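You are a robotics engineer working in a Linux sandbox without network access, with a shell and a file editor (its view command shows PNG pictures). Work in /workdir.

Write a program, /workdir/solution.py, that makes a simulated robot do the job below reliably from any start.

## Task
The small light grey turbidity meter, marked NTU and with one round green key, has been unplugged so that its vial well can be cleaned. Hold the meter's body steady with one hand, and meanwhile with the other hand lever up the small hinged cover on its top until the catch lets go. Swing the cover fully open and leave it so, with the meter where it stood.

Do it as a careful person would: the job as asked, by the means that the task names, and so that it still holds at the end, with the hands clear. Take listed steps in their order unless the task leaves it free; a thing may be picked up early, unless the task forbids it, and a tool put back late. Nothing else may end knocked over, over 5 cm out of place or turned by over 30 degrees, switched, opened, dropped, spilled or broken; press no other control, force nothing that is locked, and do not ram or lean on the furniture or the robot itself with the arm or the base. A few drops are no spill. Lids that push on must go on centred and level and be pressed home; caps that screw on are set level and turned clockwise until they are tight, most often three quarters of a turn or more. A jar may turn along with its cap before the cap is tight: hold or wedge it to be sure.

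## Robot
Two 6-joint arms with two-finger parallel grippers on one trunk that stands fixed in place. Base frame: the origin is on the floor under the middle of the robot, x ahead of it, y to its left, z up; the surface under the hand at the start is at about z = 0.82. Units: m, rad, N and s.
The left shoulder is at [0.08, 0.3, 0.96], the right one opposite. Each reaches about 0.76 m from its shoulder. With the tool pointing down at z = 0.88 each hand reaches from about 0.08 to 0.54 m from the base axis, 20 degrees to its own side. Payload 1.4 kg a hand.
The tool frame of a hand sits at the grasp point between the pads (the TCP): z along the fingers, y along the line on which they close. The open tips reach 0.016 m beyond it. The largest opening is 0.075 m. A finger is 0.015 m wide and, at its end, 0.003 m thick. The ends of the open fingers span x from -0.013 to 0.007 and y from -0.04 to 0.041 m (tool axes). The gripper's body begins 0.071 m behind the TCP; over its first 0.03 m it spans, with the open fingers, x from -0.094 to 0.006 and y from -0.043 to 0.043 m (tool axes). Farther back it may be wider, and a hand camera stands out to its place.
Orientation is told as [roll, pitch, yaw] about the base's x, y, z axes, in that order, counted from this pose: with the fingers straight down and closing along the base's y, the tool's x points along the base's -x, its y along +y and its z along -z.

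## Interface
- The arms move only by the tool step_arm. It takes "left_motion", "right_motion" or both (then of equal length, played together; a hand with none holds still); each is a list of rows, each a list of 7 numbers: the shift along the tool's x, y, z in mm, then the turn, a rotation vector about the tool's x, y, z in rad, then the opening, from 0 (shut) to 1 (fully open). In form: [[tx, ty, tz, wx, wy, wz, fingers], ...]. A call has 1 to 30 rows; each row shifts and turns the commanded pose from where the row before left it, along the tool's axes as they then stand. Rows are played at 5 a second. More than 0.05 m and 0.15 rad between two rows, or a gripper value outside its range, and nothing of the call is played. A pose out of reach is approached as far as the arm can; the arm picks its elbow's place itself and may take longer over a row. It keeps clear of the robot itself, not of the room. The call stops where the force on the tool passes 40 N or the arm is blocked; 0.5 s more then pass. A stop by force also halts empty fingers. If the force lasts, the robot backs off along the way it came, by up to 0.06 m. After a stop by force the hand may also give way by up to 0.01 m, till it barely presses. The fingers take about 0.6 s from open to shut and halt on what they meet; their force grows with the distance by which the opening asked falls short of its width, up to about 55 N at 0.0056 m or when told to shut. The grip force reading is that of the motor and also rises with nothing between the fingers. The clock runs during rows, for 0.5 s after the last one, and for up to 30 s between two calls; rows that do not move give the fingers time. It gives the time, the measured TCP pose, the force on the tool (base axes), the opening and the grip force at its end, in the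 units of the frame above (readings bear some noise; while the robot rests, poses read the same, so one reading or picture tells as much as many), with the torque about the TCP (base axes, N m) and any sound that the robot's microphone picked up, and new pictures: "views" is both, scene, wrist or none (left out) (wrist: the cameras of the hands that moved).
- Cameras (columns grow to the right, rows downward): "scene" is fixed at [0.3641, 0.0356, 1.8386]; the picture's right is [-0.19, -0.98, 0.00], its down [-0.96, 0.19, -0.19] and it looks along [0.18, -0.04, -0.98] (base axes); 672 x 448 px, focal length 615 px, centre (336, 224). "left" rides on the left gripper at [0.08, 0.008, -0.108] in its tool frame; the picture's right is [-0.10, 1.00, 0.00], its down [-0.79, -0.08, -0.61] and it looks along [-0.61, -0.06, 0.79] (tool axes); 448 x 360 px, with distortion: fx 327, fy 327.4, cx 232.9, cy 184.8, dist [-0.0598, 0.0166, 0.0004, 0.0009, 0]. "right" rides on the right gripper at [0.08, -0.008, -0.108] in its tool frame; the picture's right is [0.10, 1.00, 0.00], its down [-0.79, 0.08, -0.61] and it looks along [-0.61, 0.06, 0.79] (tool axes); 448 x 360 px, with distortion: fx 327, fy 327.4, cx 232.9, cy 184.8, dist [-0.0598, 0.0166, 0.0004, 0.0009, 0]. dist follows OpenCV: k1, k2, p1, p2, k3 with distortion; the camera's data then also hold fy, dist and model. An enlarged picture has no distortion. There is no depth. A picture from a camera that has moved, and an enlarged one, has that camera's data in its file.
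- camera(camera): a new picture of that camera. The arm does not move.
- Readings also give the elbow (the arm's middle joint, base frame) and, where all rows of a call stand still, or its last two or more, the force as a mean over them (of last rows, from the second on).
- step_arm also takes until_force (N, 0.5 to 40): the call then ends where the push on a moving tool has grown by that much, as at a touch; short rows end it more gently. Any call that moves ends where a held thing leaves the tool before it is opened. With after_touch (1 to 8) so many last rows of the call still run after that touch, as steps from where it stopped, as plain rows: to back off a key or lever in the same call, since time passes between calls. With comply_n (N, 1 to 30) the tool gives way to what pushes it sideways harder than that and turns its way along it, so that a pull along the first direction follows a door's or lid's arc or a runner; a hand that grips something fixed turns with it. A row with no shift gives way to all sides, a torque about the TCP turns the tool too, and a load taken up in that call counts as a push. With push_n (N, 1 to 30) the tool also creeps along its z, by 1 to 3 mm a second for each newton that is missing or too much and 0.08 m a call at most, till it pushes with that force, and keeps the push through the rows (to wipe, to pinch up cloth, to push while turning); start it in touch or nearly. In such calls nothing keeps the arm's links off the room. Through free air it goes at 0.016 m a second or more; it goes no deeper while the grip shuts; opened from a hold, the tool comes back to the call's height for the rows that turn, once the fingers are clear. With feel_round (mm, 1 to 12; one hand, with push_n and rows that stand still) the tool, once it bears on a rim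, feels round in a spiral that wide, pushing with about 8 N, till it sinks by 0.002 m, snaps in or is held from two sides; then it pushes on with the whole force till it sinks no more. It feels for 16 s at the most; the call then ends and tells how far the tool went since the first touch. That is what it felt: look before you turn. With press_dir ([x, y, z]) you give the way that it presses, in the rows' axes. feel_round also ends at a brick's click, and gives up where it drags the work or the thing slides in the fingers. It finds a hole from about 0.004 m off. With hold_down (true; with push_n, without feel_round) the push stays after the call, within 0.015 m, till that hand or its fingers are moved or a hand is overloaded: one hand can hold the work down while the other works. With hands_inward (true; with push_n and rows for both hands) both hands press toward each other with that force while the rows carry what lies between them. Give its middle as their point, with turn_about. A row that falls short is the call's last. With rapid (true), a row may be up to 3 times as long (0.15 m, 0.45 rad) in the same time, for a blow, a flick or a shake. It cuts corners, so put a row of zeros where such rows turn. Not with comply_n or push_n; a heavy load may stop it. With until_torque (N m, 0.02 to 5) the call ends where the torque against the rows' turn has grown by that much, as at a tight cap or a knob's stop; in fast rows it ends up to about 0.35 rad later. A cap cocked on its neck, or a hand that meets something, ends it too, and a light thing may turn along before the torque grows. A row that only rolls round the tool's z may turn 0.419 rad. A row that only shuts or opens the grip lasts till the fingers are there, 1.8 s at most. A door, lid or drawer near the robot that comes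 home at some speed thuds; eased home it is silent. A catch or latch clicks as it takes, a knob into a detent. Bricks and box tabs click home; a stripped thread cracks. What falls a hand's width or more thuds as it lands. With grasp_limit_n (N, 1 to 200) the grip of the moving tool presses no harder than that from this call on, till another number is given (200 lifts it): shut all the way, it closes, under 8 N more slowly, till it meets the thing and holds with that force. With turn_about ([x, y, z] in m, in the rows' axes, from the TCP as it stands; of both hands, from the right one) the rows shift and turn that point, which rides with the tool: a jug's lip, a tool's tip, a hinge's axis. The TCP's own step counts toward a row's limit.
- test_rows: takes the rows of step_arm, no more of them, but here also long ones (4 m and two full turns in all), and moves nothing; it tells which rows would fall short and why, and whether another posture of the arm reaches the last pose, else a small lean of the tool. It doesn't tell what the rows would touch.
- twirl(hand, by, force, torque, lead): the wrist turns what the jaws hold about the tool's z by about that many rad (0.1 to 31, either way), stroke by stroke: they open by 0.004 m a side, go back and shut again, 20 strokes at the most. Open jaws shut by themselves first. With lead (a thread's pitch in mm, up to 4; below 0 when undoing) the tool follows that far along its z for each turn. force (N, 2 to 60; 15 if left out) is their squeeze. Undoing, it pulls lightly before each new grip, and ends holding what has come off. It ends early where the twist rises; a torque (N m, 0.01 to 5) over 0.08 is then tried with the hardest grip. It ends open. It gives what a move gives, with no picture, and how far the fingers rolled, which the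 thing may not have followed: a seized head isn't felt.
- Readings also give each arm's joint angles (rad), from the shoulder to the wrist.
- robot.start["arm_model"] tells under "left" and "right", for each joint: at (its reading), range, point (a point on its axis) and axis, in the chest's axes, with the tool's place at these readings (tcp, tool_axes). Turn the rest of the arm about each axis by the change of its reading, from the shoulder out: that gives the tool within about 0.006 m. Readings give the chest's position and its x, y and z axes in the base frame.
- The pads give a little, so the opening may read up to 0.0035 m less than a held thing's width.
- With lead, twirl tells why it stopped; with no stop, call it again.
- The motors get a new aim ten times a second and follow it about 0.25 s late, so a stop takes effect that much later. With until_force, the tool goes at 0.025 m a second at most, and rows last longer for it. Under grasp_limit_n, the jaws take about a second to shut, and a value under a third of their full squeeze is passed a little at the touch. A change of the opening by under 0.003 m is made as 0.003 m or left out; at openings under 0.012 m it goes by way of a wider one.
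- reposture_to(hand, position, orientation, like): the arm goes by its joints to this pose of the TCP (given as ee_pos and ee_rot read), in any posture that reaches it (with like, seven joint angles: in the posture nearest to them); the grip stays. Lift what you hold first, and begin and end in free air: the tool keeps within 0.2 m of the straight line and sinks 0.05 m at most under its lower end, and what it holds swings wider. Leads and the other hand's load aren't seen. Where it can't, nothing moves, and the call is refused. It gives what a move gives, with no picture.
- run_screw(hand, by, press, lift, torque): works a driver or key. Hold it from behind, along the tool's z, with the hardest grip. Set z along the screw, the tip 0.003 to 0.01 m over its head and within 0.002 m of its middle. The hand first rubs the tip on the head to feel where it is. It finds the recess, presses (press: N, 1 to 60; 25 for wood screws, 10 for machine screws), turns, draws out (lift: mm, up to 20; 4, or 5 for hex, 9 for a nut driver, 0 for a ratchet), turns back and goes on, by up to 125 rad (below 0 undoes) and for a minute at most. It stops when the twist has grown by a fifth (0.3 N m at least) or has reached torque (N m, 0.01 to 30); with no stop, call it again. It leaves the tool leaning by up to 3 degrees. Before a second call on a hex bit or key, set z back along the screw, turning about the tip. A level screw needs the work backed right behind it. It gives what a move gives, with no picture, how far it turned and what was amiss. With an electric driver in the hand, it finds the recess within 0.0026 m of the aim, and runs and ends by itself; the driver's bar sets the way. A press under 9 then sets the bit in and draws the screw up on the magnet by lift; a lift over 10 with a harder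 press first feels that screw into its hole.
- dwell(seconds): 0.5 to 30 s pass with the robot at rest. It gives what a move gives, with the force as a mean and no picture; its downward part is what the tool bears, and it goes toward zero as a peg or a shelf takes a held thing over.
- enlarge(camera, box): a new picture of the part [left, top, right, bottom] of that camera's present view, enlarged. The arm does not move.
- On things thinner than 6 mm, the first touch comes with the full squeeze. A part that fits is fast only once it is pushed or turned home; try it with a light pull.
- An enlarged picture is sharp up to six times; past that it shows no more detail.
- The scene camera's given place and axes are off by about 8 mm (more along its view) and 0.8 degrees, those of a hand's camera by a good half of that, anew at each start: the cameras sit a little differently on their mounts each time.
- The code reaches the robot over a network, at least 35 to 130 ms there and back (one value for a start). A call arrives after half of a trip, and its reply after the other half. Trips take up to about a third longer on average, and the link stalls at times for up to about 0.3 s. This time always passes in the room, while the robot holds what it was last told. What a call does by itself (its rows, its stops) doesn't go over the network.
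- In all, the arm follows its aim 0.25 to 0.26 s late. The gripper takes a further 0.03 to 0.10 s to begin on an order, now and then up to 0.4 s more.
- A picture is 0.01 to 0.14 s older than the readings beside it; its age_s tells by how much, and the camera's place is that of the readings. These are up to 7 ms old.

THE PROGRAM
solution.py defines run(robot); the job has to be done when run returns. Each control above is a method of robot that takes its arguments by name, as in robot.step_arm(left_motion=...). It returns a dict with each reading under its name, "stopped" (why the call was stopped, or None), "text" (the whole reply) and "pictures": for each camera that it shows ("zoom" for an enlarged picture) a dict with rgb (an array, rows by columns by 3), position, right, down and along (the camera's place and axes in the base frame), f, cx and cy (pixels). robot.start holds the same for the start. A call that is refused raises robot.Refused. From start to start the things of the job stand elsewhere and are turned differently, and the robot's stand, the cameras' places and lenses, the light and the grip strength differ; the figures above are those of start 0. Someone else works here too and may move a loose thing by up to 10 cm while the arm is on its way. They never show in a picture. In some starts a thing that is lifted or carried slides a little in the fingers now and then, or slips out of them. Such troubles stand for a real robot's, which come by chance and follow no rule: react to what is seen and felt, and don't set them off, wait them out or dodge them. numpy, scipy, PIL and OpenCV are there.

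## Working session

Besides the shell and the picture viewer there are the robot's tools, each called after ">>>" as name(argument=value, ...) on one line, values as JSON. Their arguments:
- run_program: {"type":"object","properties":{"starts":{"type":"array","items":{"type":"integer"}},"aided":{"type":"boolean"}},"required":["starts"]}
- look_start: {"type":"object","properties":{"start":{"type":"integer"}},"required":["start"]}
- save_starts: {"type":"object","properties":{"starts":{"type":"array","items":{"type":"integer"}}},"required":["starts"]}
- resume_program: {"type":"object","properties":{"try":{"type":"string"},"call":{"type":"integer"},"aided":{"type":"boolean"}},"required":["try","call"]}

Start 0 reads:
time_s: 0.0
left_ee_pos: [0.3973, 0.2975, 0.8866]
left_ee_rot: [-0.005, -0.003, -0.01]
left_force: [-0.2, -0.4, 0.0]
left_wrist_torque: [-0.01, 0.02, 0.04]
left_width: 0.075
left_gripper_force: 0.1
left_joint angles: [0.005, 0.464, 0.0, 1.625, 1.051, 1.566, -0.005]
left_elbow: [0.1981, 0.2992, 1.1959]
right_ee_pos: [0.3988, -0.3016, 0.8853]
right_ee_rot: [-0.003, -0.009, -0.011]
right_force: [0.1, -1.3, 0.7]
right_wrist_torque: [0.01, -0.04, 0.02]
right_width: 0.075
right_gripper_force: 0.0
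right_joint angles: [-0.003, 0.466, 0.0, 1.627, 1.042, 1.574, 0.005]
right_elbow: [0.199, -0.301, 1.1961]
chest position: [0.0002, -0.0, 0.9599]
chest axes: [[1.0, 0.0, 0.0], [0.0, 1.0, 0.0], [0.0, 0.0, 1.0]]
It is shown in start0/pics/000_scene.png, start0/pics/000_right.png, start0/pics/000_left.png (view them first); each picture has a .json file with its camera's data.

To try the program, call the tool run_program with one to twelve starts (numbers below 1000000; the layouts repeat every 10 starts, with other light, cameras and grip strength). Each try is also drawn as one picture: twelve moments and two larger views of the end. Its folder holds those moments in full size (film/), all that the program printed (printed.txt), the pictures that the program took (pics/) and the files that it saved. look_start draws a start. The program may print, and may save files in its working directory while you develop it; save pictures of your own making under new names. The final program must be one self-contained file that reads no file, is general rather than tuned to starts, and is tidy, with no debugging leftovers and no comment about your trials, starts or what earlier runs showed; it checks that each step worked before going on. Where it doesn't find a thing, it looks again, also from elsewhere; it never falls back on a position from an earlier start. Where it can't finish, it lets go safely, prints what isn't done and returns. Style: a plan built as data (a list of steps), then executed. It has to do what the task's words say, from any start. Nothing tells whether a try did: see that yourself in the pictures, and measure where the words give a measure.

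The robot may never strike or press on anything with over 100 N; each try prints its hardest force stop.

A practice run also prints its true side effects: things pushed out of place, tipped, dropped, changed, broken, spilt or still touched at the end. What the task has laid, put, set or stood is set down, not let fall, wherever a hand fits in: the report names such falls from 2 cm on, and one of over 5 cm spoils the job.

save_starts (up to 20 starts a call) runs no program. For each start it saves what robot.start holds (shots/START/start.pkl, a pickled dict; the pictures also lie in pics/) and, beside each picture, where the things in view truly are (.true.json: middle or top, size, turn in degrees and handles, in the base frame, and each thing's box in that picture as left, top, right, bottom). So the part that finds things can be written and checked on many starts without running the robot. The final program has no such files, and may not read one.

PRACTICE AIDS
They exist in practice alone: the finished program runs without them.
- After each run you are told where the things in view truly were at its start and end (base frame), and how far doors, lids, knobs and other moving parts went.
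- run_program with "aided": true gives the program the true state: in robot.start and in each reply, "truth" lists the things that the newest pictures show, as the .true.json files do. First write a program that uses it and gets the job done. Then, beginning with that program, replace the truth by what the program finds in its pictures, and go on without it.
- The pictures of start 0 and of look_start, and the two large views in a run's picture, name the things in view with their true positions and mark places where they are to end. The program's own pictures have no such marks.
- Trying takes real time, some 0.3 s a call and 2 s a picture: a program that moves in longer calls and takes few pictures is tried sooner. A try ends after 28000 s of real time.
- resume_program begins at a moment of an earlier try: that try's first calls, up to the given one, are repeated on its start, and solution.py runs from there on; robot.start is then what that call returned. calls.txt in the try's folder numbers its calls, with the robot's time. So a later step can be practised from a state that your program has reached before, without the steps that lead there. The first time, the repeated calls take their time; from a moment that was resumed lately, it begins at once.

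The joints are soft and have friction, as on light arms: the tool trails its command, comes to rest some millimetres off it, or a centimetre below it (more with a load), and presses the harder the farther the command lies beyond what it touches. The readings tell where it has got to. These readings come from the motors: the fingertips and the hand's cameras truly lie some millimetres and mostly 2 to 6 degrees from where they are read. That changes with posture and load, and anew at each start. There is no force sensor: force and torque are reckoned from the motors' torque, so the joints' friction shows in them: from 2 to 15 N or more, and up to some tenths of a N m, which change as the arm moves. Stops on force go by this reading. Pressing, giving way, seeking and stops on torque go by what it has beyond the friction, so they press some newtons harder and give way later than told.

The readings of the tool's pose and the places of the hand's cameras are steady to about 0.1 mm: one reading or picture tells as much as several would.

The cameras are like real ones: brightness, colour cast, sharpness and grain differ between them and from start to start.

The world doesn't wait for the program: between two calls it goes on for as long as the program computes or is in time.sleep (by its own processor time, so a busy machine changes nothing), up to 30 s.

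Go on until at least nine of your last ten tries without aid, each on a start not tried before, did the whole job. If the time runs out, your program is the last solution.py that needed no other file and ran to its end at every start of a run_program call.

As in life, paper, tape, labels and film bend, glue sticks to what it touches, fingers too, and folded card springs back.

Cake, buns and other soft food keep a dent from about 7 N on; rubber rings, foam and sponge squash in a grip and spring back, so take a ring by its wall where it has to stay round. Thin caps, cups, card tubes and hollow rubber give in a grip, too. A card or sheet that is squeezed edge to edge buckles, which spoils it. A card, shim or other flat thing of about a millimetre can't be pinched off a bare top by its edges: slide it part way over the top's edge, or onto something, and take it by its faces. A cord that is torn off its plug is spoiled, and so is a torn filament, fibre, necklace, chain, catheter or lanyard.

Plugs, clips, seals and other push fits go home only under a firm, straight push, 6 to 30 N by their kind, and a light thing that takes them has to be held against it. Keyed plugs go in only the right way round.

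```bash
cd /workdir; ls -la . start0 start0/pics; cat start0/pics/*.json; nproc; python3 -V
```

```text
.:
total 16
drwxr-xr-x  4 agent agent 4096 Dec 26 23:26 .
drwxr-xr-x 22 root  root  4096 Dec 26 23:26 ..
drwxr-xr-x  2 agent agent 4096 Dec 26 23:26 pics
drwxr-xr-x  3 agent agent 4096 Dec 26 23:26 start0

start0:
total 12
drwxr-xr-x 3 agent agent 4096 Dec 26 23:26 .
drwxr-xr-x 4 agent agent 4096 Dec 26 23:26 ..
drwxr-xr-x 2 agent agent 4096 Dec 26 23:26 pics

start0/pics:
total 792
drwxr-xr-x 2 agent agent   4096 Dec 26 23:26 .
drwxr-xr-x 3 agent agent   4096 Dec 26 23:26 ..
-rw-r--r-- 1 agent agent    277 Jan  1  1970 000_left.json
-rw-r--r-- 1 agent agent 193341 Jan  1  1970 000_left.png
-rw-r--r-- 1 agent agent    277 Jan  1  1970 000_right.json
-rw-r--r-- 1 agent agent 182329 Jan  1  1970 000_right.png
-rw-r--r-- 1 agent agent    197 Jan  1  1970 000_scene.json
-rw-r--r-- 1 agent agent 408790 Jan  1  1970 000_scene.png
{"position": [0.3187, 0.3067, 0.9942], "right": [0.1092, 0.994, -0.0043], "down": [0.7833, -0.0833, 0.6161], "along": [0.6121, -0.0706, -0.7877], "f": 327.0, "cx": 232.9, "cy": 184.8, "fy": 327.4, "dist": [-0.0598, 0.0166, 0.0004, 0.0009, 0], "model": "radial", "age_s": 0.037}{"position": [0.318, -0.3077, 0.9928], "right": [-0.0861, 0.9963, -0.0027], "down": [0.7821, 0.0692, 0.6192], "along": [0.6171, 0.0512, -0.7852], "f": 327.0, "cx": 232.9, "cy": 184.8, "fy": 327.4, "dist": [-0.0598, 0.0166, 0.0004, 0.0009, 0], "model": "radial", "age_s": 0.045}{"position": [0.3641, 0.0356, 1.8386], "right": [-0.1893, -0.9819, 0.0], "down": [-0.9648, 0.186, -0.186], "along": [0.1826, -0.0352, -0.9826], "f": 615.4, "cx": 336.0, "cy": 224.0, "age_s": 0.094}2
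Python 3.13.15
```

View /workdir/start0/pics/000_scene.png

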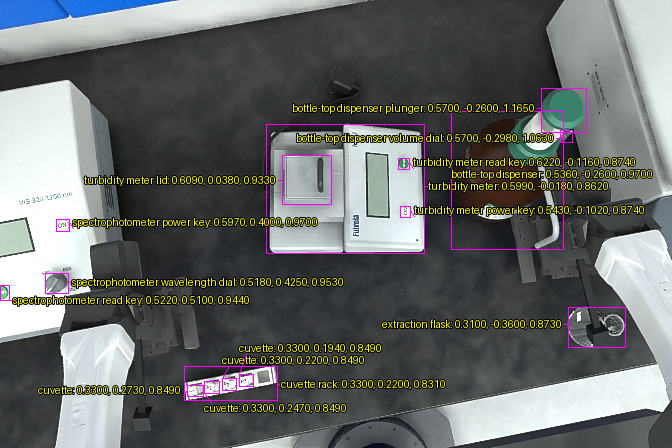

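View /workdir/start0/pics/000_right.png

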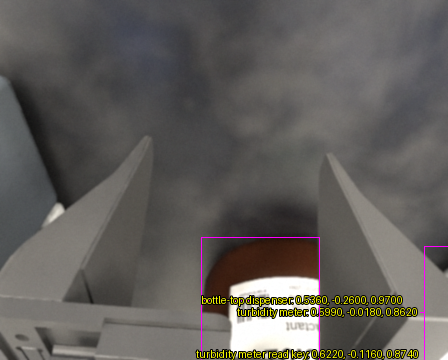

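View /workdir/start0/pics/000_left.png

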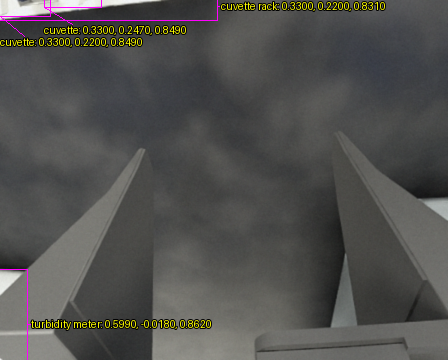

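>>> save_starts(starts=[0,1,2,3,4,5,6,7,8,9,10,11,12,13,14,15,16,17,18,19])

```text
shots/0: start.pkl, pics/000_scene.true.json, pics/000_right.true.json, pics/000_left.true.json
shots/1: start.pkl, pics/000_scene.true.json, pics/000_right.true.json, pics/000_left.true.json
shots/2: start.pkl, pics/000_scene.true.json, pics/000_right.true.json, pics/000_left.true.json
shots/3: start.pkl, pics/000_scene.true.json, pics/000_right.true.json, pics/000_left.true.json
shots/4: start.pkl, pics/000_scene.true.json, pics/000_right.true.json, pics/000_left.true.json
shots/5: start.pkl, pics/000_scene.true.json, pics/000_right.true.json, pics/000_left.true.json
shots/6: start.pkl, pics/000_scene.true.json, pics/000_right.true.json, pics/000_left.true.json
shots/7: start.pkl, pics/000_scene.true.json, pics/000_right.true.json, pics/000_left.true.json
shots/8: start.pkl, pics/000_scene.true.json, pics/000_right.true.json, pics/000_left.true.json
shots/9: start.pkl, pics/000_scene.true.json, pics/000_right.true.json, pics/000_left.true.json
shots/10: start.pkl, pics/000_scene.true.json, pics/000_right.true.json, pics/000_left.true.json
shots/11: start.pkl, pics/000_scene.true.json, pics/000_right.true.json, pics/000_left.true.json
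shots/12: start.pkl, pics/000_scene.true.json, pics/000_right.true.json, pics/000_left.true.json
shots/13: start.pkl, pics/000_scene.true.json, pics/000_right.true.json, pics/000_left.true.json
shots/14: start.pkl, pics/000_scene.true.json, pics/000_right.true.json, pics/000_left.true.json
shots/15: start.pkl, pics/000_scene.true.json, pics/000_right.true.json, pics/000_left.true.json
shots/16: start.pkl, pics/000_scene.true.json, pics/000_right.true.json, pics/000_left.true.json
shots/17: start.pkl, pics/000_scene.true.json, pics/000_right.true.json, pics/000_left.true.json
shots/18: start.pkl, pics/000_scene.true.json, pics/000_right.true.json, pics/000_left.true.json
shots/19: start.pkl, pics/000_scene.true.json, pics/000_right.true.json, pics/000_left.true.json
```

```bash
cd /workdir; ls -R shots/0; cat shots/0/pics/000_scene.true.json; python3 -c "
import pickle
s=pickle.load(open('shots/0/start.pkl','rb'))
for k,v in s.items():
    if k=='pictures':
        for c,p in v.items(): print(c,{a:(b if a!='rgb' else b.shape) for a,b in p.items()})
    else: print(k,':',v)
"
python3 -c "
from PIL import Image
import numpy as np
for g in range(2):
    W=Image.new('RGB',(672*2,448*3))
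    for i in range(6):
        W.paste(Image.open(f'shots/{g*6+i}/pics/000_scene.png'),((i%2)*672,(i//2)*448))
    W.save(f'/tmp/m{g}.png')
"
```

```text
shots/0:
pics
start.pkl

shots/0/pics:
000_left.json
000_left.png
000_left.true.json
000_right.json
000_right.png
000_right.true.json
000_scene.json
000_scene.png
000_scene.true.json
{"time_s": 0.0, "things": [{"name": "turbidity meter", "centre": [0.599, -0.018, 0.862], "size": [0.2, 0.25, 0.085], "yaw": -10.0, "tilt": 0, "foot_top_z": [0.82, 0.905], "box": [266, 124, 424, 253]}, {"name": "turbidity meter lid", "centre": [0.609, 0.038, 0.933], "handles": [[0.606, 0.021, 0.966]], "moves": "turns", "axis": [-0.98, 0.18, 0.0], "pivot": [0.616, 0.077, 0.909], "now": -0.0, "shut_open": [0.0, 90.0], "box": [282, 155, 331, 204]}, {"name": "cuvette", "centre": [0.33, 0.273, 0.849], "size": [0.013, 0.013, 0.05], "yaw": -84.0, "tilt": 0, "foot_top_z": [0.824, 0.874], "box": [187, 385, 203, 396]}, {"name": "cuvette", "centre": [0.33, 0.247, 0.849], "size": [0.013, 0.013, 0.05], "yaw": -113.0, "tilt": 0, "foot_top_z": [0.824, 0.874], "box": [204, 381, 219, 393]}, {"name": "cuvette", "centre": [0.33, 0.22, 0.849], "size": [0.013, 0.013, 0.05], "yaw": -113.0, "tilt": 0, "foot_top_z": [0.824, 0.874], "box": [222, 378, 236, 390]}, {"name": "extraction flask", "centre": [0.31, -0.36, 0.873], "size": [0.064, 0.064, 0.105], "yaw": -90.0, "tilt": 0, "foot_top_z": [0.82, 0.925], "box": [568, 307, 625, 347]}, {"name": "cuvette rack", "centre": [0.33, 0.22, 0.831], "size": [0.143, 0.026, 0.022], "yaw": -90.0, "tilt": 0, "foot_top_z": [0.82, 0.842], "box": [184, 366, 277, 400]}, {"name": "cuvette", "centre": [0.33, 0.194, 0.849], "size": [0.013, 0.013, 0.05], "yaw": -89.0, "tilt": 0, "foot_top_z": [0.824, 0.874], "box": [239, 374, 253, 386]},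 {"name": "bottle-top dispenser", "centre": [0.536, -0.26, 0.97], "size": [0.132, 0.201, 0.3], "yaw": -90.0, "tilt": 0, "foot_top_z": [0.82, 1.12], "box": [451, 111, 563, 249]}, {"name": "spectrophotometer wavelength dial", "centre": [0.518, 0.425, 0.953], "handles": [[0.518, 0.425, 0.954]], "moves": "turns", "axis": [0.33, 0.0, -0.94], "pivot": [0.522, 0.425, 0.942], "now": 0.0, "shut_open": [0.0, 270.0], "box": [45, 273, 68, 293]}, {"name": "spectrophotometer power key", "centre": [0.597, 0.4, 0.97], "handles": [[0.596, 0.4, 0.972]], "moves": "slides", "axis": [0.33, 0.0, -0.94], "now": -0.0, "shut_open": [0.0, 0.002], "box": [56, 219, 69, 231]}, {"name": "bottle-top dispenser volume dial", "centre": [0.57, -0.298, 1.063], "handles": [[0.57, -0.297, 1.063]], "moves": "turns", "axis": [0.0, 1.0, 0.0], "pivot": [0.57, -0.29, 1.063], "now": 90.0, "shut_open": [0.0, 180.0], "box": [560, 130, 572, 142]}, {"name": "turbidity meter power key", "centre": [0.543, -0.102, 0.874], "handles": [[0.543, -0.103, 0.875]], "moves": "slides", "axis": [0.06, 0.32, -0.94], "now": -0.0, "shut_open": [0.0, 0.002], "box": [400, 206, 410, 217]}, {"name": "spectrophotometer read key", "centre": [0.522, 0.51, 0.944], "handles": [[0.521, 0.51, 0.946]], "moves": "slides", "axis": [0.33, 0.0, -0.94], "now": -0.0, "shut_open": [0.0, 0.002], "box": [0, 285, 9, 300]}, {"name": "turbidity meter read key", "centre": [0.622, -0.116, 0.874], "handles": [[0.622, -0.117, 0.875]], "moves": "slides", "axis": [0.06, 0.32, -0.94], "now": -0.0, "shut_open": [0.0, 0.002], "box": [398, 158, 409, 169]}, {"name": "bottle-top dispenser plunger", "centre": [0.57, -0.26, 1.165], "handles": [[0.57, -0.26, 1.182]], "moves": "slides", "axis": [0.0, 0.0, -1.0], "now": -0.0, "shut_open": [0.0, 0.035], "box": [541, 88, 586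, 132]}]}stopped : None
text : time_s: 0.0
left_ee_pos: [0.3973, 0.2975, 0.8866]
left_ee_rot: [-0.005, -0.003, -0.01]
left_force: [-0.2, -0.4, 0.0]
left_wrist_torque: [-0.01, 0.02, 0.04]
left_width: 0.075
left_gripper_force: 0.1
left_joint angles: [0.005, 0.464, 0.0, 1.625, 1.051, 1.566, -0.005]
left_elbow: [0.1981, 0.2992, 1.1959]
right_ee_pos: [0.3988, -0.3016, 0.8853]
right_ee_rot: [-0.003, -0.009, -0.011]
right_force: [0.1, -1.3, 0.7]
right_wrist_torque: [0.01, -0.04, 0.02]
right_width: 0.075
right_gripper_force: 0.0
right_joint angles: [-0.003, 0.466, 0.0, 1.627, 1.042, 1.574, 0.005]
right_elbow: [0.199, -0.301, 1.1961]
chest position: [0.0002, -0.0, 0.9599]
chest axes: [[1.0, 0.0, 0.0], [0.0, 1.0, 0.0], [0.0, 0.0, 1.0]]
time_s : 0.0
left_ee_pos : [0.3973, 0.2975, 0.8866]
left_ee_rot : [-0.005, -0.003, -0.01]
left_force : [-0.2, -0.4, 0.0]
left_wrist_torque : [-0.01, 0.02, 0.04]
left_width : 0.075
left_gripper_force : 0.1
left_joint angles : [0.005, 0.464, 0.0, 1.625, 1.051, 1.566, -0.005]
left_elbow : [0.1981, 0.2992, 1.1959]
right_ee_pos : [0.3988, -0.3016, 0.8853]
right_ee_rot : [-0.003, -0.009, -0.011]
right_force : [0.1, -1.3, 0.7]
right_wrist_torque : [0.01, -0.04, 0.02]
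right_width : 0.075
right_gripper_force : 0.0
right_joint angles : [-0.003, 0.466, 0.0, 1.627, 1.042, 1.574, 0.005]
right_elbow : [0.199, -0.301, 1.1961]
chest position : [0.0002, -0.0, 0.9599]
chest axes : [[1.0, 0.0, 0.0], [0.0, 1.0, 0.0], [0.0, 0.0, 1.0]]
scene {'position': array([0.3641, 0.0356, 1.8386]), 'right': array([-0.1893, -0.9819,  0.    ]), 'down': array([-0.9648,  0.186 , -0.186 ]), 'along': array([ 0.1826, -0.0352, -0.9826]), 'f': 615.4, 'cx': 336.0, 'cy': 224.0, 'age_s': 0.094, 'rgb': (448, 672, 3)}
right {'position': array([ 0.318 , -0.3077,  0.9928]), 'right': array([-0.0861,  0.9963, -0.0027]), 'down': array([0.7821, 0.0692, 0.6192]), 'along': array([ 0.6171,  0.0512, -0.7852]), 'f': 327.0, 'cx': 232.9, 'cy': 184.8, 'fy': 327.4, 'dist': array([-0.0598,  0.0166,  0.0004,  0.0009,  0.    ]), 'model': 'radial', 'age_s': 0.045, 'rgb': (360, 448, 3)}
left {'position': array([0.3187, 0.3067, 0.9942]), 'right': array([ 0.1092,  0.994 , -0.0043]), 'down': array([ 0.7833, -0.0833,  0.6161]), 'along': array([ 0.6121, -0.0706, -0.7877]), 'f': 327.0, 'cx': 232.9, 'cy': 184.8, 'fy': 327.4, 'dist': array([-0.0598,  0.0166,  0.0004,  0.0009,  0.    ]), 'model': 'radial', 'age_s': 0.037, 'rgb': (360, 448, 3)}
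arm_model : {'left': {'at': [0.00471, 0.46373, 0.0, 1.62455, 1.05016, 1.56469, -0.00506], 'range': [[-2.58309, 3.01942], [-1.53589, 2.05949], [0.0, 0.0], [0.03491, 3.05433], [-1.53589, 1.53589], [0.03491, 3.10669], [-2.05949, 2.05949]], 'point': [[0.06, 0.3, -0.0409], [0.08, 0.2999, 0.0], [0.08, 0.2999, 0.0], [0.1981, 0.2993, 0.2361], [0.4407, 0.2982, 0.1671], [0.4804, 0.298, 0.0932], [0.441, 0.298, 0.0578]], 'axis': [[0.0, 0.0, -1.0], [0.0047, 1.0, 0.0], [0.0, 0.0, 0.0], [0.0047, 1.0, 0.0], [0.0047, 1.0, 0.0], [1.0, -0.0047, 0.0032], [-0.0031, 0.0061, 1.0]], 'slides': [False, False, False, False, False, False, False], 'tcp': [0.3974, 0.2976, -0.0734], 'tool_axes': [[-1.0, 0.0097, -0.0032], [0.0097, 0.9999, -0.0061], [0.0031, -0.0061, -1.0]]}, 'right': {'at': [-0.00401, 0.46565, 0.0, 1.62595, 1.04179, 1.57394, 0.00576], 'range': [[-2.58309, 3.01942], [-1.53589, 2.05949], [0.0, 0.0], [0.03491, 3.05433], [-1.53589, 1.53589], [0.03491, 3.10669], [-2.05949, 2.05949]], 'point': [[0.06, -0.3, -0.0409], [0.08, -0.3001, 0.0], [0.08, -0.3001, 0.0], [0.1985, -0.3005, 0.2359], [0.4409, -0.3015, 0.1661], [0.481, -0.3017, 0.0924], [0.4418, -0.3016, 0.0568]], 'axis': [[0.0, 0.0, 1.0], [0.0039, 1.0, 0.0], [0.0, 0.0, 0.0], [0.0039, 1.0, 0.0], [0.0039, 1.0, 0.0], [-1.0, 0.0039, -0.0082], [0.0082, -0.0031, -1.0]], 'slides': [False, False, False, False, False, False, False], 'tcp': [0.3989, -0.3016, -0.0746], 'tool_axes': [[-0.9999, 0.0097, -0.0082], [0.0097, 0.9999, -0.003], [0.0082, -0.0031, -1.0]]}}
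```

View /tmp/m0.png

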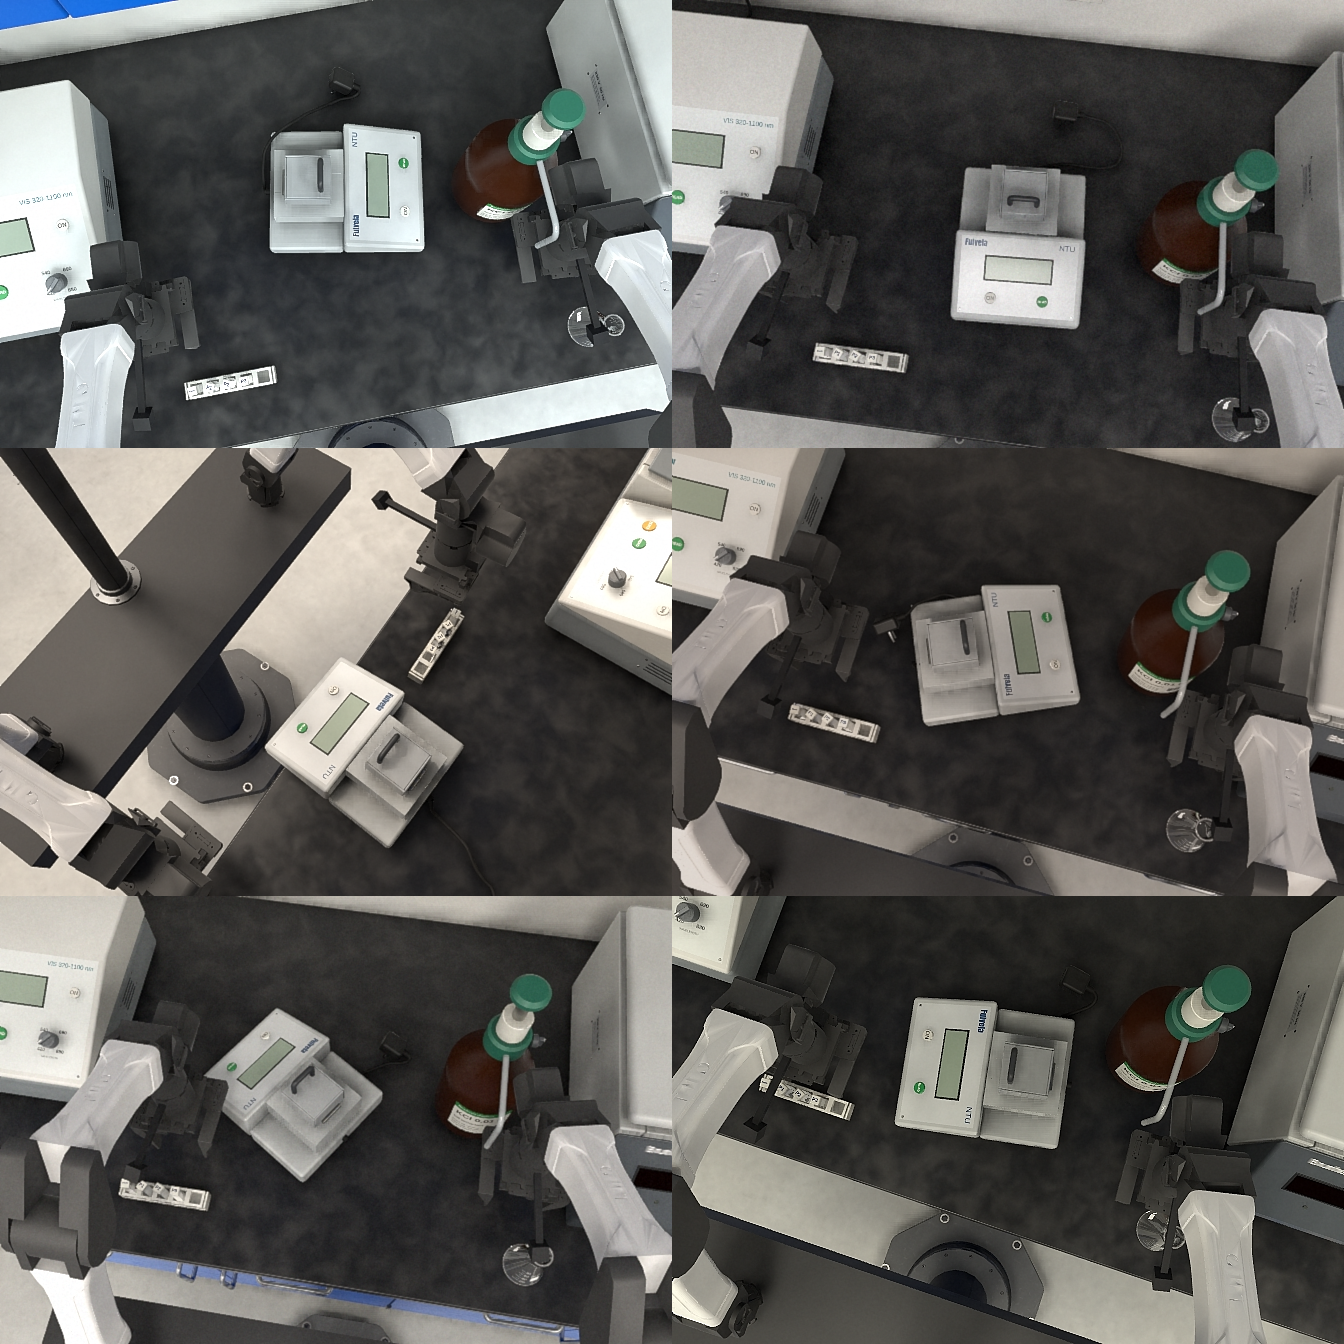

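View /tmp/m1.png

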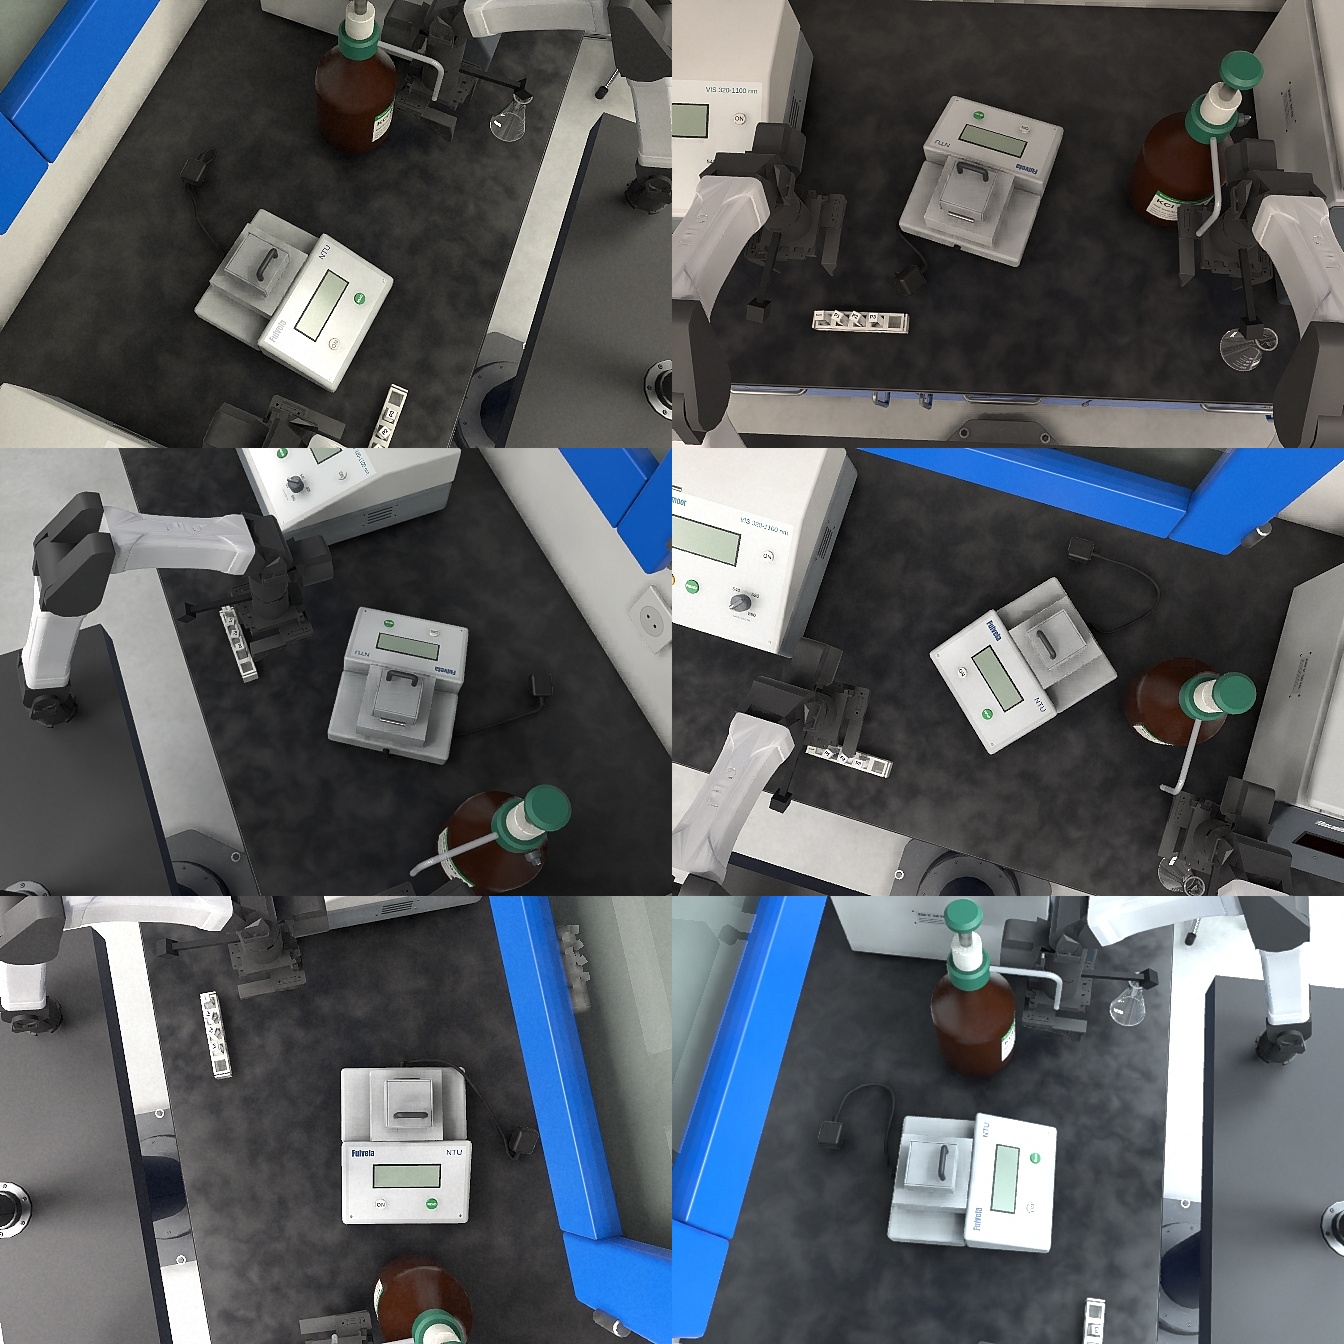

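```bash
cd /workdir; cat > /tmp/tab.py <<'E'
import json,pickle,numpy as np,sys,os
np.set_printoptions(precision=3,suppress=True,linewidth=200)
for i in sorted(map(int,os.listdir('shots'))):
    t=json.load(open(f'shots/{i}/pics/000_scene.true.json'))['things']
    s=pickle.load(open(f'shots/{i}/start.pkl','rb'))
    d={x['name']:x for x in t}
    m=d['turbidity meter'];l=d['turbidity meter lid']
    ax=np.array(l['axis']);
    c=np.array(m['centre'])
    piv=np.array(l['pivot'])
    fw=np.array(l['handles'][0])-piv; fw[2]=0; fw/=np.linalg.norm(fw)
    print(i,'c',c,m['size'],'yaw',m['yaw'],'z',m['foot_top_z'],'front',round(np.degrees(np.arctan2(fw[1],fw[0]))),'piv',piv-c,'h',np.array(l['handles'][0])-piv,'lidc',np.array(l['centre'])-piv,l['shut_open'])
    print('     L',s['left_ee_pos'],'R',s['right_ee_pos'],'chest',s['chest position'],'cam',s['pictures']['scene']['position'],round(s['pictures']['scene']['f']))
    print('     ',{k:(v['centre'],v.get('yaw')) for k,v in d.items() if 'size' in v and k not in('turbidity meter','cuvette')})
E
python3 /tmp/tab.py
```

```text
0 c [ 0.599 -0.018  0.862] [0.2, 0.25, 0.085] yaw -10.0 z [0.82, 0.905] front -100 piv [0.017 0.095 0.047] h [-0.01  -0.056  0.057] lidc [-0.007 -0.039  0.024] [0.0, 90.0]
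     L [0.3973, 0.2975, 0.8866] R [0.3988, -0.3016, 0.8853] chest [0.0002, -0.0, 0.9599] cam [0.364 0.036 1.839] 615
      {'extraction flask': ([0.31, -0.36, 0.873], -90.0), 'cuvette rack': ([0.33, 0.22, 0.831], -90.0), 'bottle-top dispenser': ([0.536, -0.26, 0.97], -90.0)}
1 c [ 0.536 -0.005  0.862] [0.2, 0.25, 0.085] yaw -87.0 z [0.82, 0.905] front -178 piv [0.097 0.004 0.047] h [-0.057 -0.002  0.057] lidc [-0.04  -0.002  0.024] [0.0, 90.0]
     L [0.3982, 0.2988, 0.886] R [0.3973, -0.3026, 0.8855] chest [-0.0, 0.0002, 0.9601] cam [ 0.287 -0.019  1.819] 615
      {'extraction flask': ([0.31, -0.36, 0.873], -90.0), 'cuvette rack': ([0.33, 0.22, 0.831], -90.0), 'bottle-top dispenser': ([0.536, -0.26, 0.97], -90.0)}
2 c [ 0.475 -0.004  0.862] [0.2, 0.25, 0.085] yaw -94.0 z [0.82, 0.905] front 176 piv [ 0.097 -0.007  0.047] h [-0.057  0.004  0.057] lidc [-0.04   0.003  0.024] [0.0, 90.0]
     L [0.3963, 0.3028, 0.8949] R [0.3052, -0.3001, 0.8845] chest [0.0001, 0.0001, 0.9601] cam [ 0.572 -0.209  1.811] 615
      {'cuvette rack': ([0.48, 0.22, 0.831], -90.0), 'extraction flask': ([0.46, -0.36, 0.873], -90.0)}
3 c [0.503 0.051 0.862] [0.2, 0.25, 0.085] yaw 23.0 z [0.82, 0.905] front -67 piv [-0.038  0.089  0.047] h [ 0.022 -0.052  0.057] lidc [ 0.016 -0.037  0.024] [0.0, 90.0]
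     L [0.3975, 0.3003, 0.8863] R [0.398, -0.2977, 0.8854] chest [-0.0001, -0.0001, 0.9601] cam [ 0.22  -0.051  1.802] 615
      {'cuvette rack': ([0.33, 0.27, 0.831], -90.0), 'extraction flask': ([0.31, -0.31, 0.873], -90.0), 'turbidity meter plug': ([0.5, 0.228, 0.85], 17.0), 'bottle-top dispenser': ([0.536, -0.21, 0.97], -90.0)}
4 c [0.535 0.152 0.862] [0.2, 0.25, 0.085] yaw 147.0 z [0.82, 0.905] front 57 piv [-0.053 -0.081  0.047] h [0.031 0.048 0.057] lidc [0.022 0.033 0.024] [0.0, 90.0]
     L [0.3987, 0.2975, 0.8867] R [0.3883, -0.2243, 0.8858] chest [-0.0002, -0.0, 0.9602] cam [ 0.136 -0.006  1.807] 615
      {'cuvette rack': ([0.33, 0.32, 0.831], -90.0), 'extraction flask': ([0.31, -0.26, 0.873], -90.0), 'bottle-top dispenser': ([0.536, -0.16, 0.97], -90.0)}
5 c [0.503 0.069 0.862] [0.2, 0.25, 0.085] yaw -170.0 z [0.82, 0.905] front 101 piv [ 0.018 -0.096  0.047] h [-0.011  0.057  0.057] lidc [-0.008  0.04   0.024] [0.0, 90.0]
     L [0.3996, 0.3007, 0.8858] R [0.3899, -0.2239, 0.8856] chest [0.0001, -0.0, 0.9599] cam [0.372 0.009 1.801] 615
      {'extraction flask': ([0.36, -0.26, 0.873], -90.0), 'cuvette rack': ([0.38, 0.32, 0.831], -90.0), 'bottle-top dispenser': ([0.586, -0.16, 0.97], -90.0), 'turbidity meter plug': ([0.684, -0.013, 0.841], -5.0)}
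6 c [0.532 0.083 0.862] [0.2, 0.25, 0.085] yaw -96.0 z [0.82, 0.905] front 174 piv [ 0.096 -0.011  0.047] h [-0.056  0.006  0.057] lidc [-0.039  0.004  0.024] [0.0, 90.0]
     L [0.3936, 0.2987, 0.8903] R [0.3975, -0.3015, 0.886] chest [0.0002, 0.0001, 0.96] cam [0.382 0.287 1.78 ] 615
      {'extraction flask': ([0.31, -0.36, 0.873], -90.0), 'cuvette rack': ([0.33, 0.22, 0.831], -90.0), 'bottle-top dispenser': ([0.536, -0.26, 0.97], -90.0), 'bench centrifuge': ([0.606, -0.6, 0.93], -90.0), 'spectrophotometer': ([0.635, 0.58, 0.905], -90.0)}
7 c [0.572 0.044 0.862] [0.2, 0.25, 0.085] yaw 74.0 z [0.82, 0.905] front -17 piv [-0.093  0.027  0.047] h [ 0.054 -0.016  0.057] lidc [ 0.038 -0.011  0.024] [0.0, 90.0]
     L [0.3969, 0.3009, 0.8861] R [0.3983, -0.3021, 0.8851] chest [-0.0, -0.0001, 0.96] cam [ 0.162 -0.009  1.78 ] 615
      {'extraction flask': ([0.31, -0.36, 0.873], -90.0), 'cuvette rack': ([0.33, 0.22, 0.831], -90.0), 'turbidity meter plug': ([0.397, 0.156, 0.841], 32.0), 'bottle-top dispenser': ([0.536, -0.26, 0.97], -90.0)}
8 c [0.618 0.143 0.862] [0.2, 0.25, 0.085] yaw 146.0 z [0.82, 0.905] front 56 piv [-0.054 -0.08   0.047] h [0.032 0.047 0.057] lidc [0.022 0.033 0.024] [0.0, 90.0]
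     L [0.3988, 0.297, 0.8868] R [0.3894, -0.2241, 0.8857] chest [0.0001, -0.0001, 0.96] cam [ 0.361 -0.201  1.817] 615
      {'extraction flask': ([0.36, -0.26, 0.873], -90.0), 'cuvette rack': ([0.38, 0.32, 0.831], -90.0), 'bottle-top dispenser': ([0.586, -0.16, 0.97], -90.0)}
9 c [0.613 0.035 0.862] [0.2, 0.25, 0.085] yaw -131.0 z [0.82, 0.905] front 139 piv [ 0.073 -0.064  0.047] h [-0.043  0.038  0.057] lidc [-0.03   0.027  0.024] [0.0, 90.0]
     L [0.3994, 0.3007, 0.8869] R [0.398, -0.3006, 0.8857] chest [-0.0001, 0.0002, 0.96] cam [0.505 0.021 1.871] 615
      {'extraction flask': ([0.36, -0.31, 0.873], -90.0), 'cuvette rack': ([0.38, 0.27, 0.831], -90.0), 'bottle-top dispenser': ([0.586, -0.21, 0.97], -90.0), 'bench centrifuge': ([0.656, -0.55, 0.93], -90.0)}
10 c [ 0.599 -0.018  0.862] [0.2, 0.25, 0.085] yaw -10.0 z [0.82, 0.905] front -100 piv [0.017 0.095 0.047] h [-0.01  -0.056  0.057] lidc [-0.007 -0.039  0.024] [0.0, 90.0]
     L [0.3976, 0.3011, 0.8867] R [0.3988, -0.2998, 0.8858] chest [0.0001, 0.0001, 0.96] cam [ 0.487 -0.031  1.857] 615
      {'cuvette rack': ([0.33, 0.22, 0.831], -90.0), 'bottle-top dispenser': ([0.536, -0.26, 0.97], -90.0), 'bench centrifuge': ([0.606, -0.6, 0.93], -90.0), 'spectrophotometer': ([0.635, 0.58, 0.905], -90.0)}
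11 c [ 0.536 -0.005  0.862] [0.2, 0.25, 0.085] yaw -87.0 z [0.82, 0.905] front -178 piv [0.097 0.004 0.047] h [-0.057 -0.002  0.057] lidc [-0.04  -0.002  0.024] [0.0, 90.0]
     L [0.3983, 0.2991, 0.8863] R [0.3984, -0.3025, 0.8854] chest [0.0, 0.0, 0.9599] cam [0.456 0.234 1.806] 615
      {'extraction flask': ([0.31, -0.36, 0.873], -90.0), 'cuvette rack': ([0.33, 0.22, 0.831], -90.0), 'bottle-top dispenser': ([0.536, -0.26, 0.97], -90.0), 'bench centrifuge': ([0.606, -0.6, 0.93], -90.0), 'spectrophotometer': ([0.635, 0.58, 0.905], -90.0)}
12 c [ 0.475 -0.004  0.862] [0.2, 0.25, 0.085] yaw -94.0 z [0.82, 0.905] front 176 piv [ 0.097 -0.007  0.047] h [-0.057  0.004  0.057] lidc [-0.04   0.003  0.024] [0.0, 90.0]
     L [0.3966, 0.2986, 0.8868] R [0.3039, -0.2998, 0.884] chest [-0.0001, -0.0001, 0.9601] cam [ 0.2   -0.082  1.817] 601
      {'cuvette rack': ([0.48, 0.22, 0.831], -90.0), 'extraction flask': ([0.46, -0.36, 0.873], -90.0), 'bottle-top dispenser': ([0.686, -0.26, 0.97], -90.0)}
13 c [0.503 0.051 0.862] [0.2, 0.25, 0.085] yaw 23.0 z [0.82, 0.905] front -67 piv [-0.038  0.089  0.047] h [ 0.022 -0.052  0.057] lidc [ 0.016 -0.037  0.024] [0.0, 90.0]
     L [0.3978, 0.3002, 0.8861] R [0.3982, -0.3006, 0.8853] chest [-0.0, -0.0001, 0.9601] cam [ 0.273 -0.03   1.818] 615
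      {'cuvette rack': ([0.33, 0.27, 0.831], -90.0), 'extraction flask': ([0.31, -0.31, 0.873], -90.0), 'turbidity meter plug': ([0.5, 0.228, 0.85], 17.0), 'bottle-top dispenser': ([0.536, -0.21, 0.97], -90.0), 'bench centrifuge': ([0.606, -0.55, 0.93], -90.0)}
14 c [0.535 0.152 0.862] [0.2, 0.25, 0.085] yaw 147.0 z [0.82, 0.905] front 57 piv [-0.053 -0.081  0.047] h [0.031 0.048 0.057] lidc [0.022 0.033 0.024] [0.0, 90.0]
     L [0.399, 0.303, 0.8866] R [0.3883, -0.2243, 0.8858] chest [0.0, 0.0001, 0.9601] cam [0.301 0.129 1.854] 615
      {'cuvette rack': ([0.33, 0.32, 0.831], -90.0), 'extraction flask': ([0.31, -0.26, 0.873], -90.0), 'bottle-top dispenser': ([0.536, -0.16, 0.97], -90.0), 'turbidity meter plug': ([0.645, -0.007, 0.842], -15.0), 'bench centrifuge': ([0.606, -0.5, 0.93], -90.0)}
15 c [0.503 0.069 0.862] [0.2, 0.25, 0.085] yaw -170.0 z [0.82, 0.905] front 101 piv [ 0.018 -0.096  0.047] h [-0.011  0.057  0.057] lidc [-0.008  0.04   0.024] [0.0, 90.0]
     L [0.3992, 0.2995, 0.886] R [0.3896, -0.2237, 0.8855] chest [0.0, 0.0001, 0.96] cam [0.353 0.193 1.782] 611
      {'extraction flask': ([0.36, -0.26, 0.873], -90.0), 'cuvette rack': ([0.38, 0.32, 0.831], -90.0), 'bottle-top dispenser': ([0.586, -0.16, 0.97], -90.0), 'turbidity meter plug': ([0.684, -0.013, 0.841], -5.0), 'bench centrifuge': ([0.656, -0.5, 0.93], -90.0)}
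16 c [0.532 0.083 0.862] [0.2, 0.25, 0.085] yaw -96.0 z [0.82, 0.905] front 174 piv [ 0.096 -0.011  0.047] h [-0.056  0.006  0.057] lidc [-0.039  0.004  0.024] [0.0, 90.0]
     L [0.3934, 0.3007, 0.8897] R [0.3988, -0.3006, 0.8862] chest [0.0001, -0.0002, 0.9599] cam [0.418 0.107 1.832] 615
      {'extraction flask': ([0.31, -0.36, 0.873], -90.0), 'cuvette rack': ([0.33, 0.22, 0.831], -90.0), 'bottle-top dispenser': ([0.536, -0.26, 0.97], -90.0), 'bench centrifuge': ([0.606, -0.6, 0.93], -90.0), 'spectrophotometer': ([0.635, 0.58, 0.905], -90.0)}
17 c [0.572 0.044 0.862] [0.2, 0.25, 0.085] yaw 74.0 z [0.82, 0.905] front -17 piv [-0.093  0.027  0.047] h [ 0.054 -0.016  0.057] lidc [ 0.038 -0.011  0.024] [0.0, 90.0]
     L [0.3971, 0.3028, 0.8868] R [0.3982, -0.3019, 0.8858] chest [0.0, 0.0001, 0.9601] cam [ 0.283 -0.173  1.8  ] 541
      {'extraction flask': ([0.31, -0.36, 0.873], -90.0), 'cuvette rack': ([0.33, 0.22, 0.831], -90.0), 'turbidity meter plug': ([0.397, 0.156, 0.841], 32.0), 'bottle-top dispenser': ([0.538, -0.258, 0.97], -91.0), 'bench centrifuge': ([0.606, -0.6, 0.93], -90.0), 'spectrophotometer': ([0.635, 0.58, 0.905], -90.0)}
18 c [0.618 0.143 0.862] [0.2, 0.25, 0.085] yaw 146.0 z [0.82, 0.905] front 56 piv [-0.054 -0.08   0.047] h [0.032 0.047 0.057] lidc [0.022 0.033 0.024] [0.0, 90.0]
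     L [0.3986, 0.3021, 0.8863] R [0.3895, -0.2239, 0.8856] chest [0.0001, 0.0, 0.9599] cam [0.272 0.194 1.813] 615
      {'extraction flask': ([0.36, -0.26, 0.873], -90.0), 'cuvette rack': ([0.38, 0.32, 0.831], -90.0), 'bottle-top dispenser': ([0.586, -0.16, 0.97], -90.0)}
19 c [0.613 0.035 0.862] [0.2, 0.25, 0.085] yaw -131.0 z [0.82, 0.905] front 139 piv [ 0.073 -0.064  0.047] h [-0.043  0.038  0.057] lidc [-0.03   0.027  0.024] [0.0, 90.0]
     L [0.3978, 0.3023, 0.8866] R [0.3984, -0.3005, 0.8853] chest [0.0002, -0.0002, 0.96] cam [ 0.524 -0.16   1.857] 615
      {'extraction flask': ([0.36, -0.31, 0.873], -90.0), 'cuvette rack': ([0.38, 0.27, 0.831], -90.0), 'bottle-top dispenser': ([0.586, -0.21, 0.97], -90.0), 'bench centrifuge': ([0.656, -0.55, 0.93], -90.0), 'spectrophotometer': ([0.685, 0.63, 0.905], -90.0)}
```

>>> look_start(start=2)

```text
time_s: 0.0
left_ee_pos: [0.3963, 0.3028, 0.8949]
left_ee_rot: [0.005, 0.0, 0.0]
left_force: [-0.8, 0.9, -0.4]
left_wrist_torque: [0.02, 0.04, -0.02]
left_width: 0.0749
left_gripper_force: 0.0
left_joint angles: [-0.005, 0.456, 0.0, 1.604, 1.082, 1.576, -0.007]
left_elbow: [0.1961, 0.3009, 1.197]
right_ee_pos: [0.3052, -0.3001, 0.8845]
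right_ee_rot: [0.009, 0.0, 0.001]
right_force: [-0.4, -0.7, -0.1]
right_wrist_torque: [-0.02, -0.01, 0.01]
right_width: 0.0749
right_gripper_force: 0.1
right_joint angles: [-0.003, 0.138, 0.0, 2.066, 0.937, 1.562, -0.005]
right_elbow: [0.1158, -0.2999, 1.2209]
chest position: [0.0001, 0.0001, 0.9601]
chest axes: [[1.0, 0.0, 0.0], [0.0, 1.0, 0.0], [0.0, 0.0, 1.0]]
pictures: runs/002_start2/pics/000_scene.png, runs/002_start2/pics/000_right.png, runs/002_start2/pics/000_left.png
```

```bash
cd /workdir; cat > solution.py <<'E'
import numpy as np
def run(robot):
    s=robot.start
    t={x['name']:x for x in s['truth']} if isinstance(s['truth'],list) else s['truth']
    print(type(s['truth']), str(s['truth'])[:1500])
    cam=s['pictures']['scene']
    def proj(p):
        d=np.array(p)-cam['position']
        return cam['cx']+cam['f']*d@cam['right']/(d@cam['along']),cam['cy']+cam['f']*d@cam['down']/(d@cam['along'])
    u,v=proj(t['turbidity meter']['centre'])
    r=robot.enlarge(camera='scene',box=[int(u-120),int(v-110),int(u+120),int(v+110)])
    print(r['text']); print({k:(v if k!='rgb' else v.shape) for k,v in r['pictures']['zoom'].items()})
    u,v=proj(t['turbidity meter lid']['centre'])
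    r=robot.enlarge(camera='scene',box=[int(u-60),int(v-50),int(u+60),int(v+50)])
    print(r['text']); print({k:(v if k!='rgb' else v.shape) for k,v in r['pictures']['zoom'].items()})
    print([m for m in dir(robot) if not m.startswith('_')])
    print(r.keys())
E
```

```text
(no output)
```

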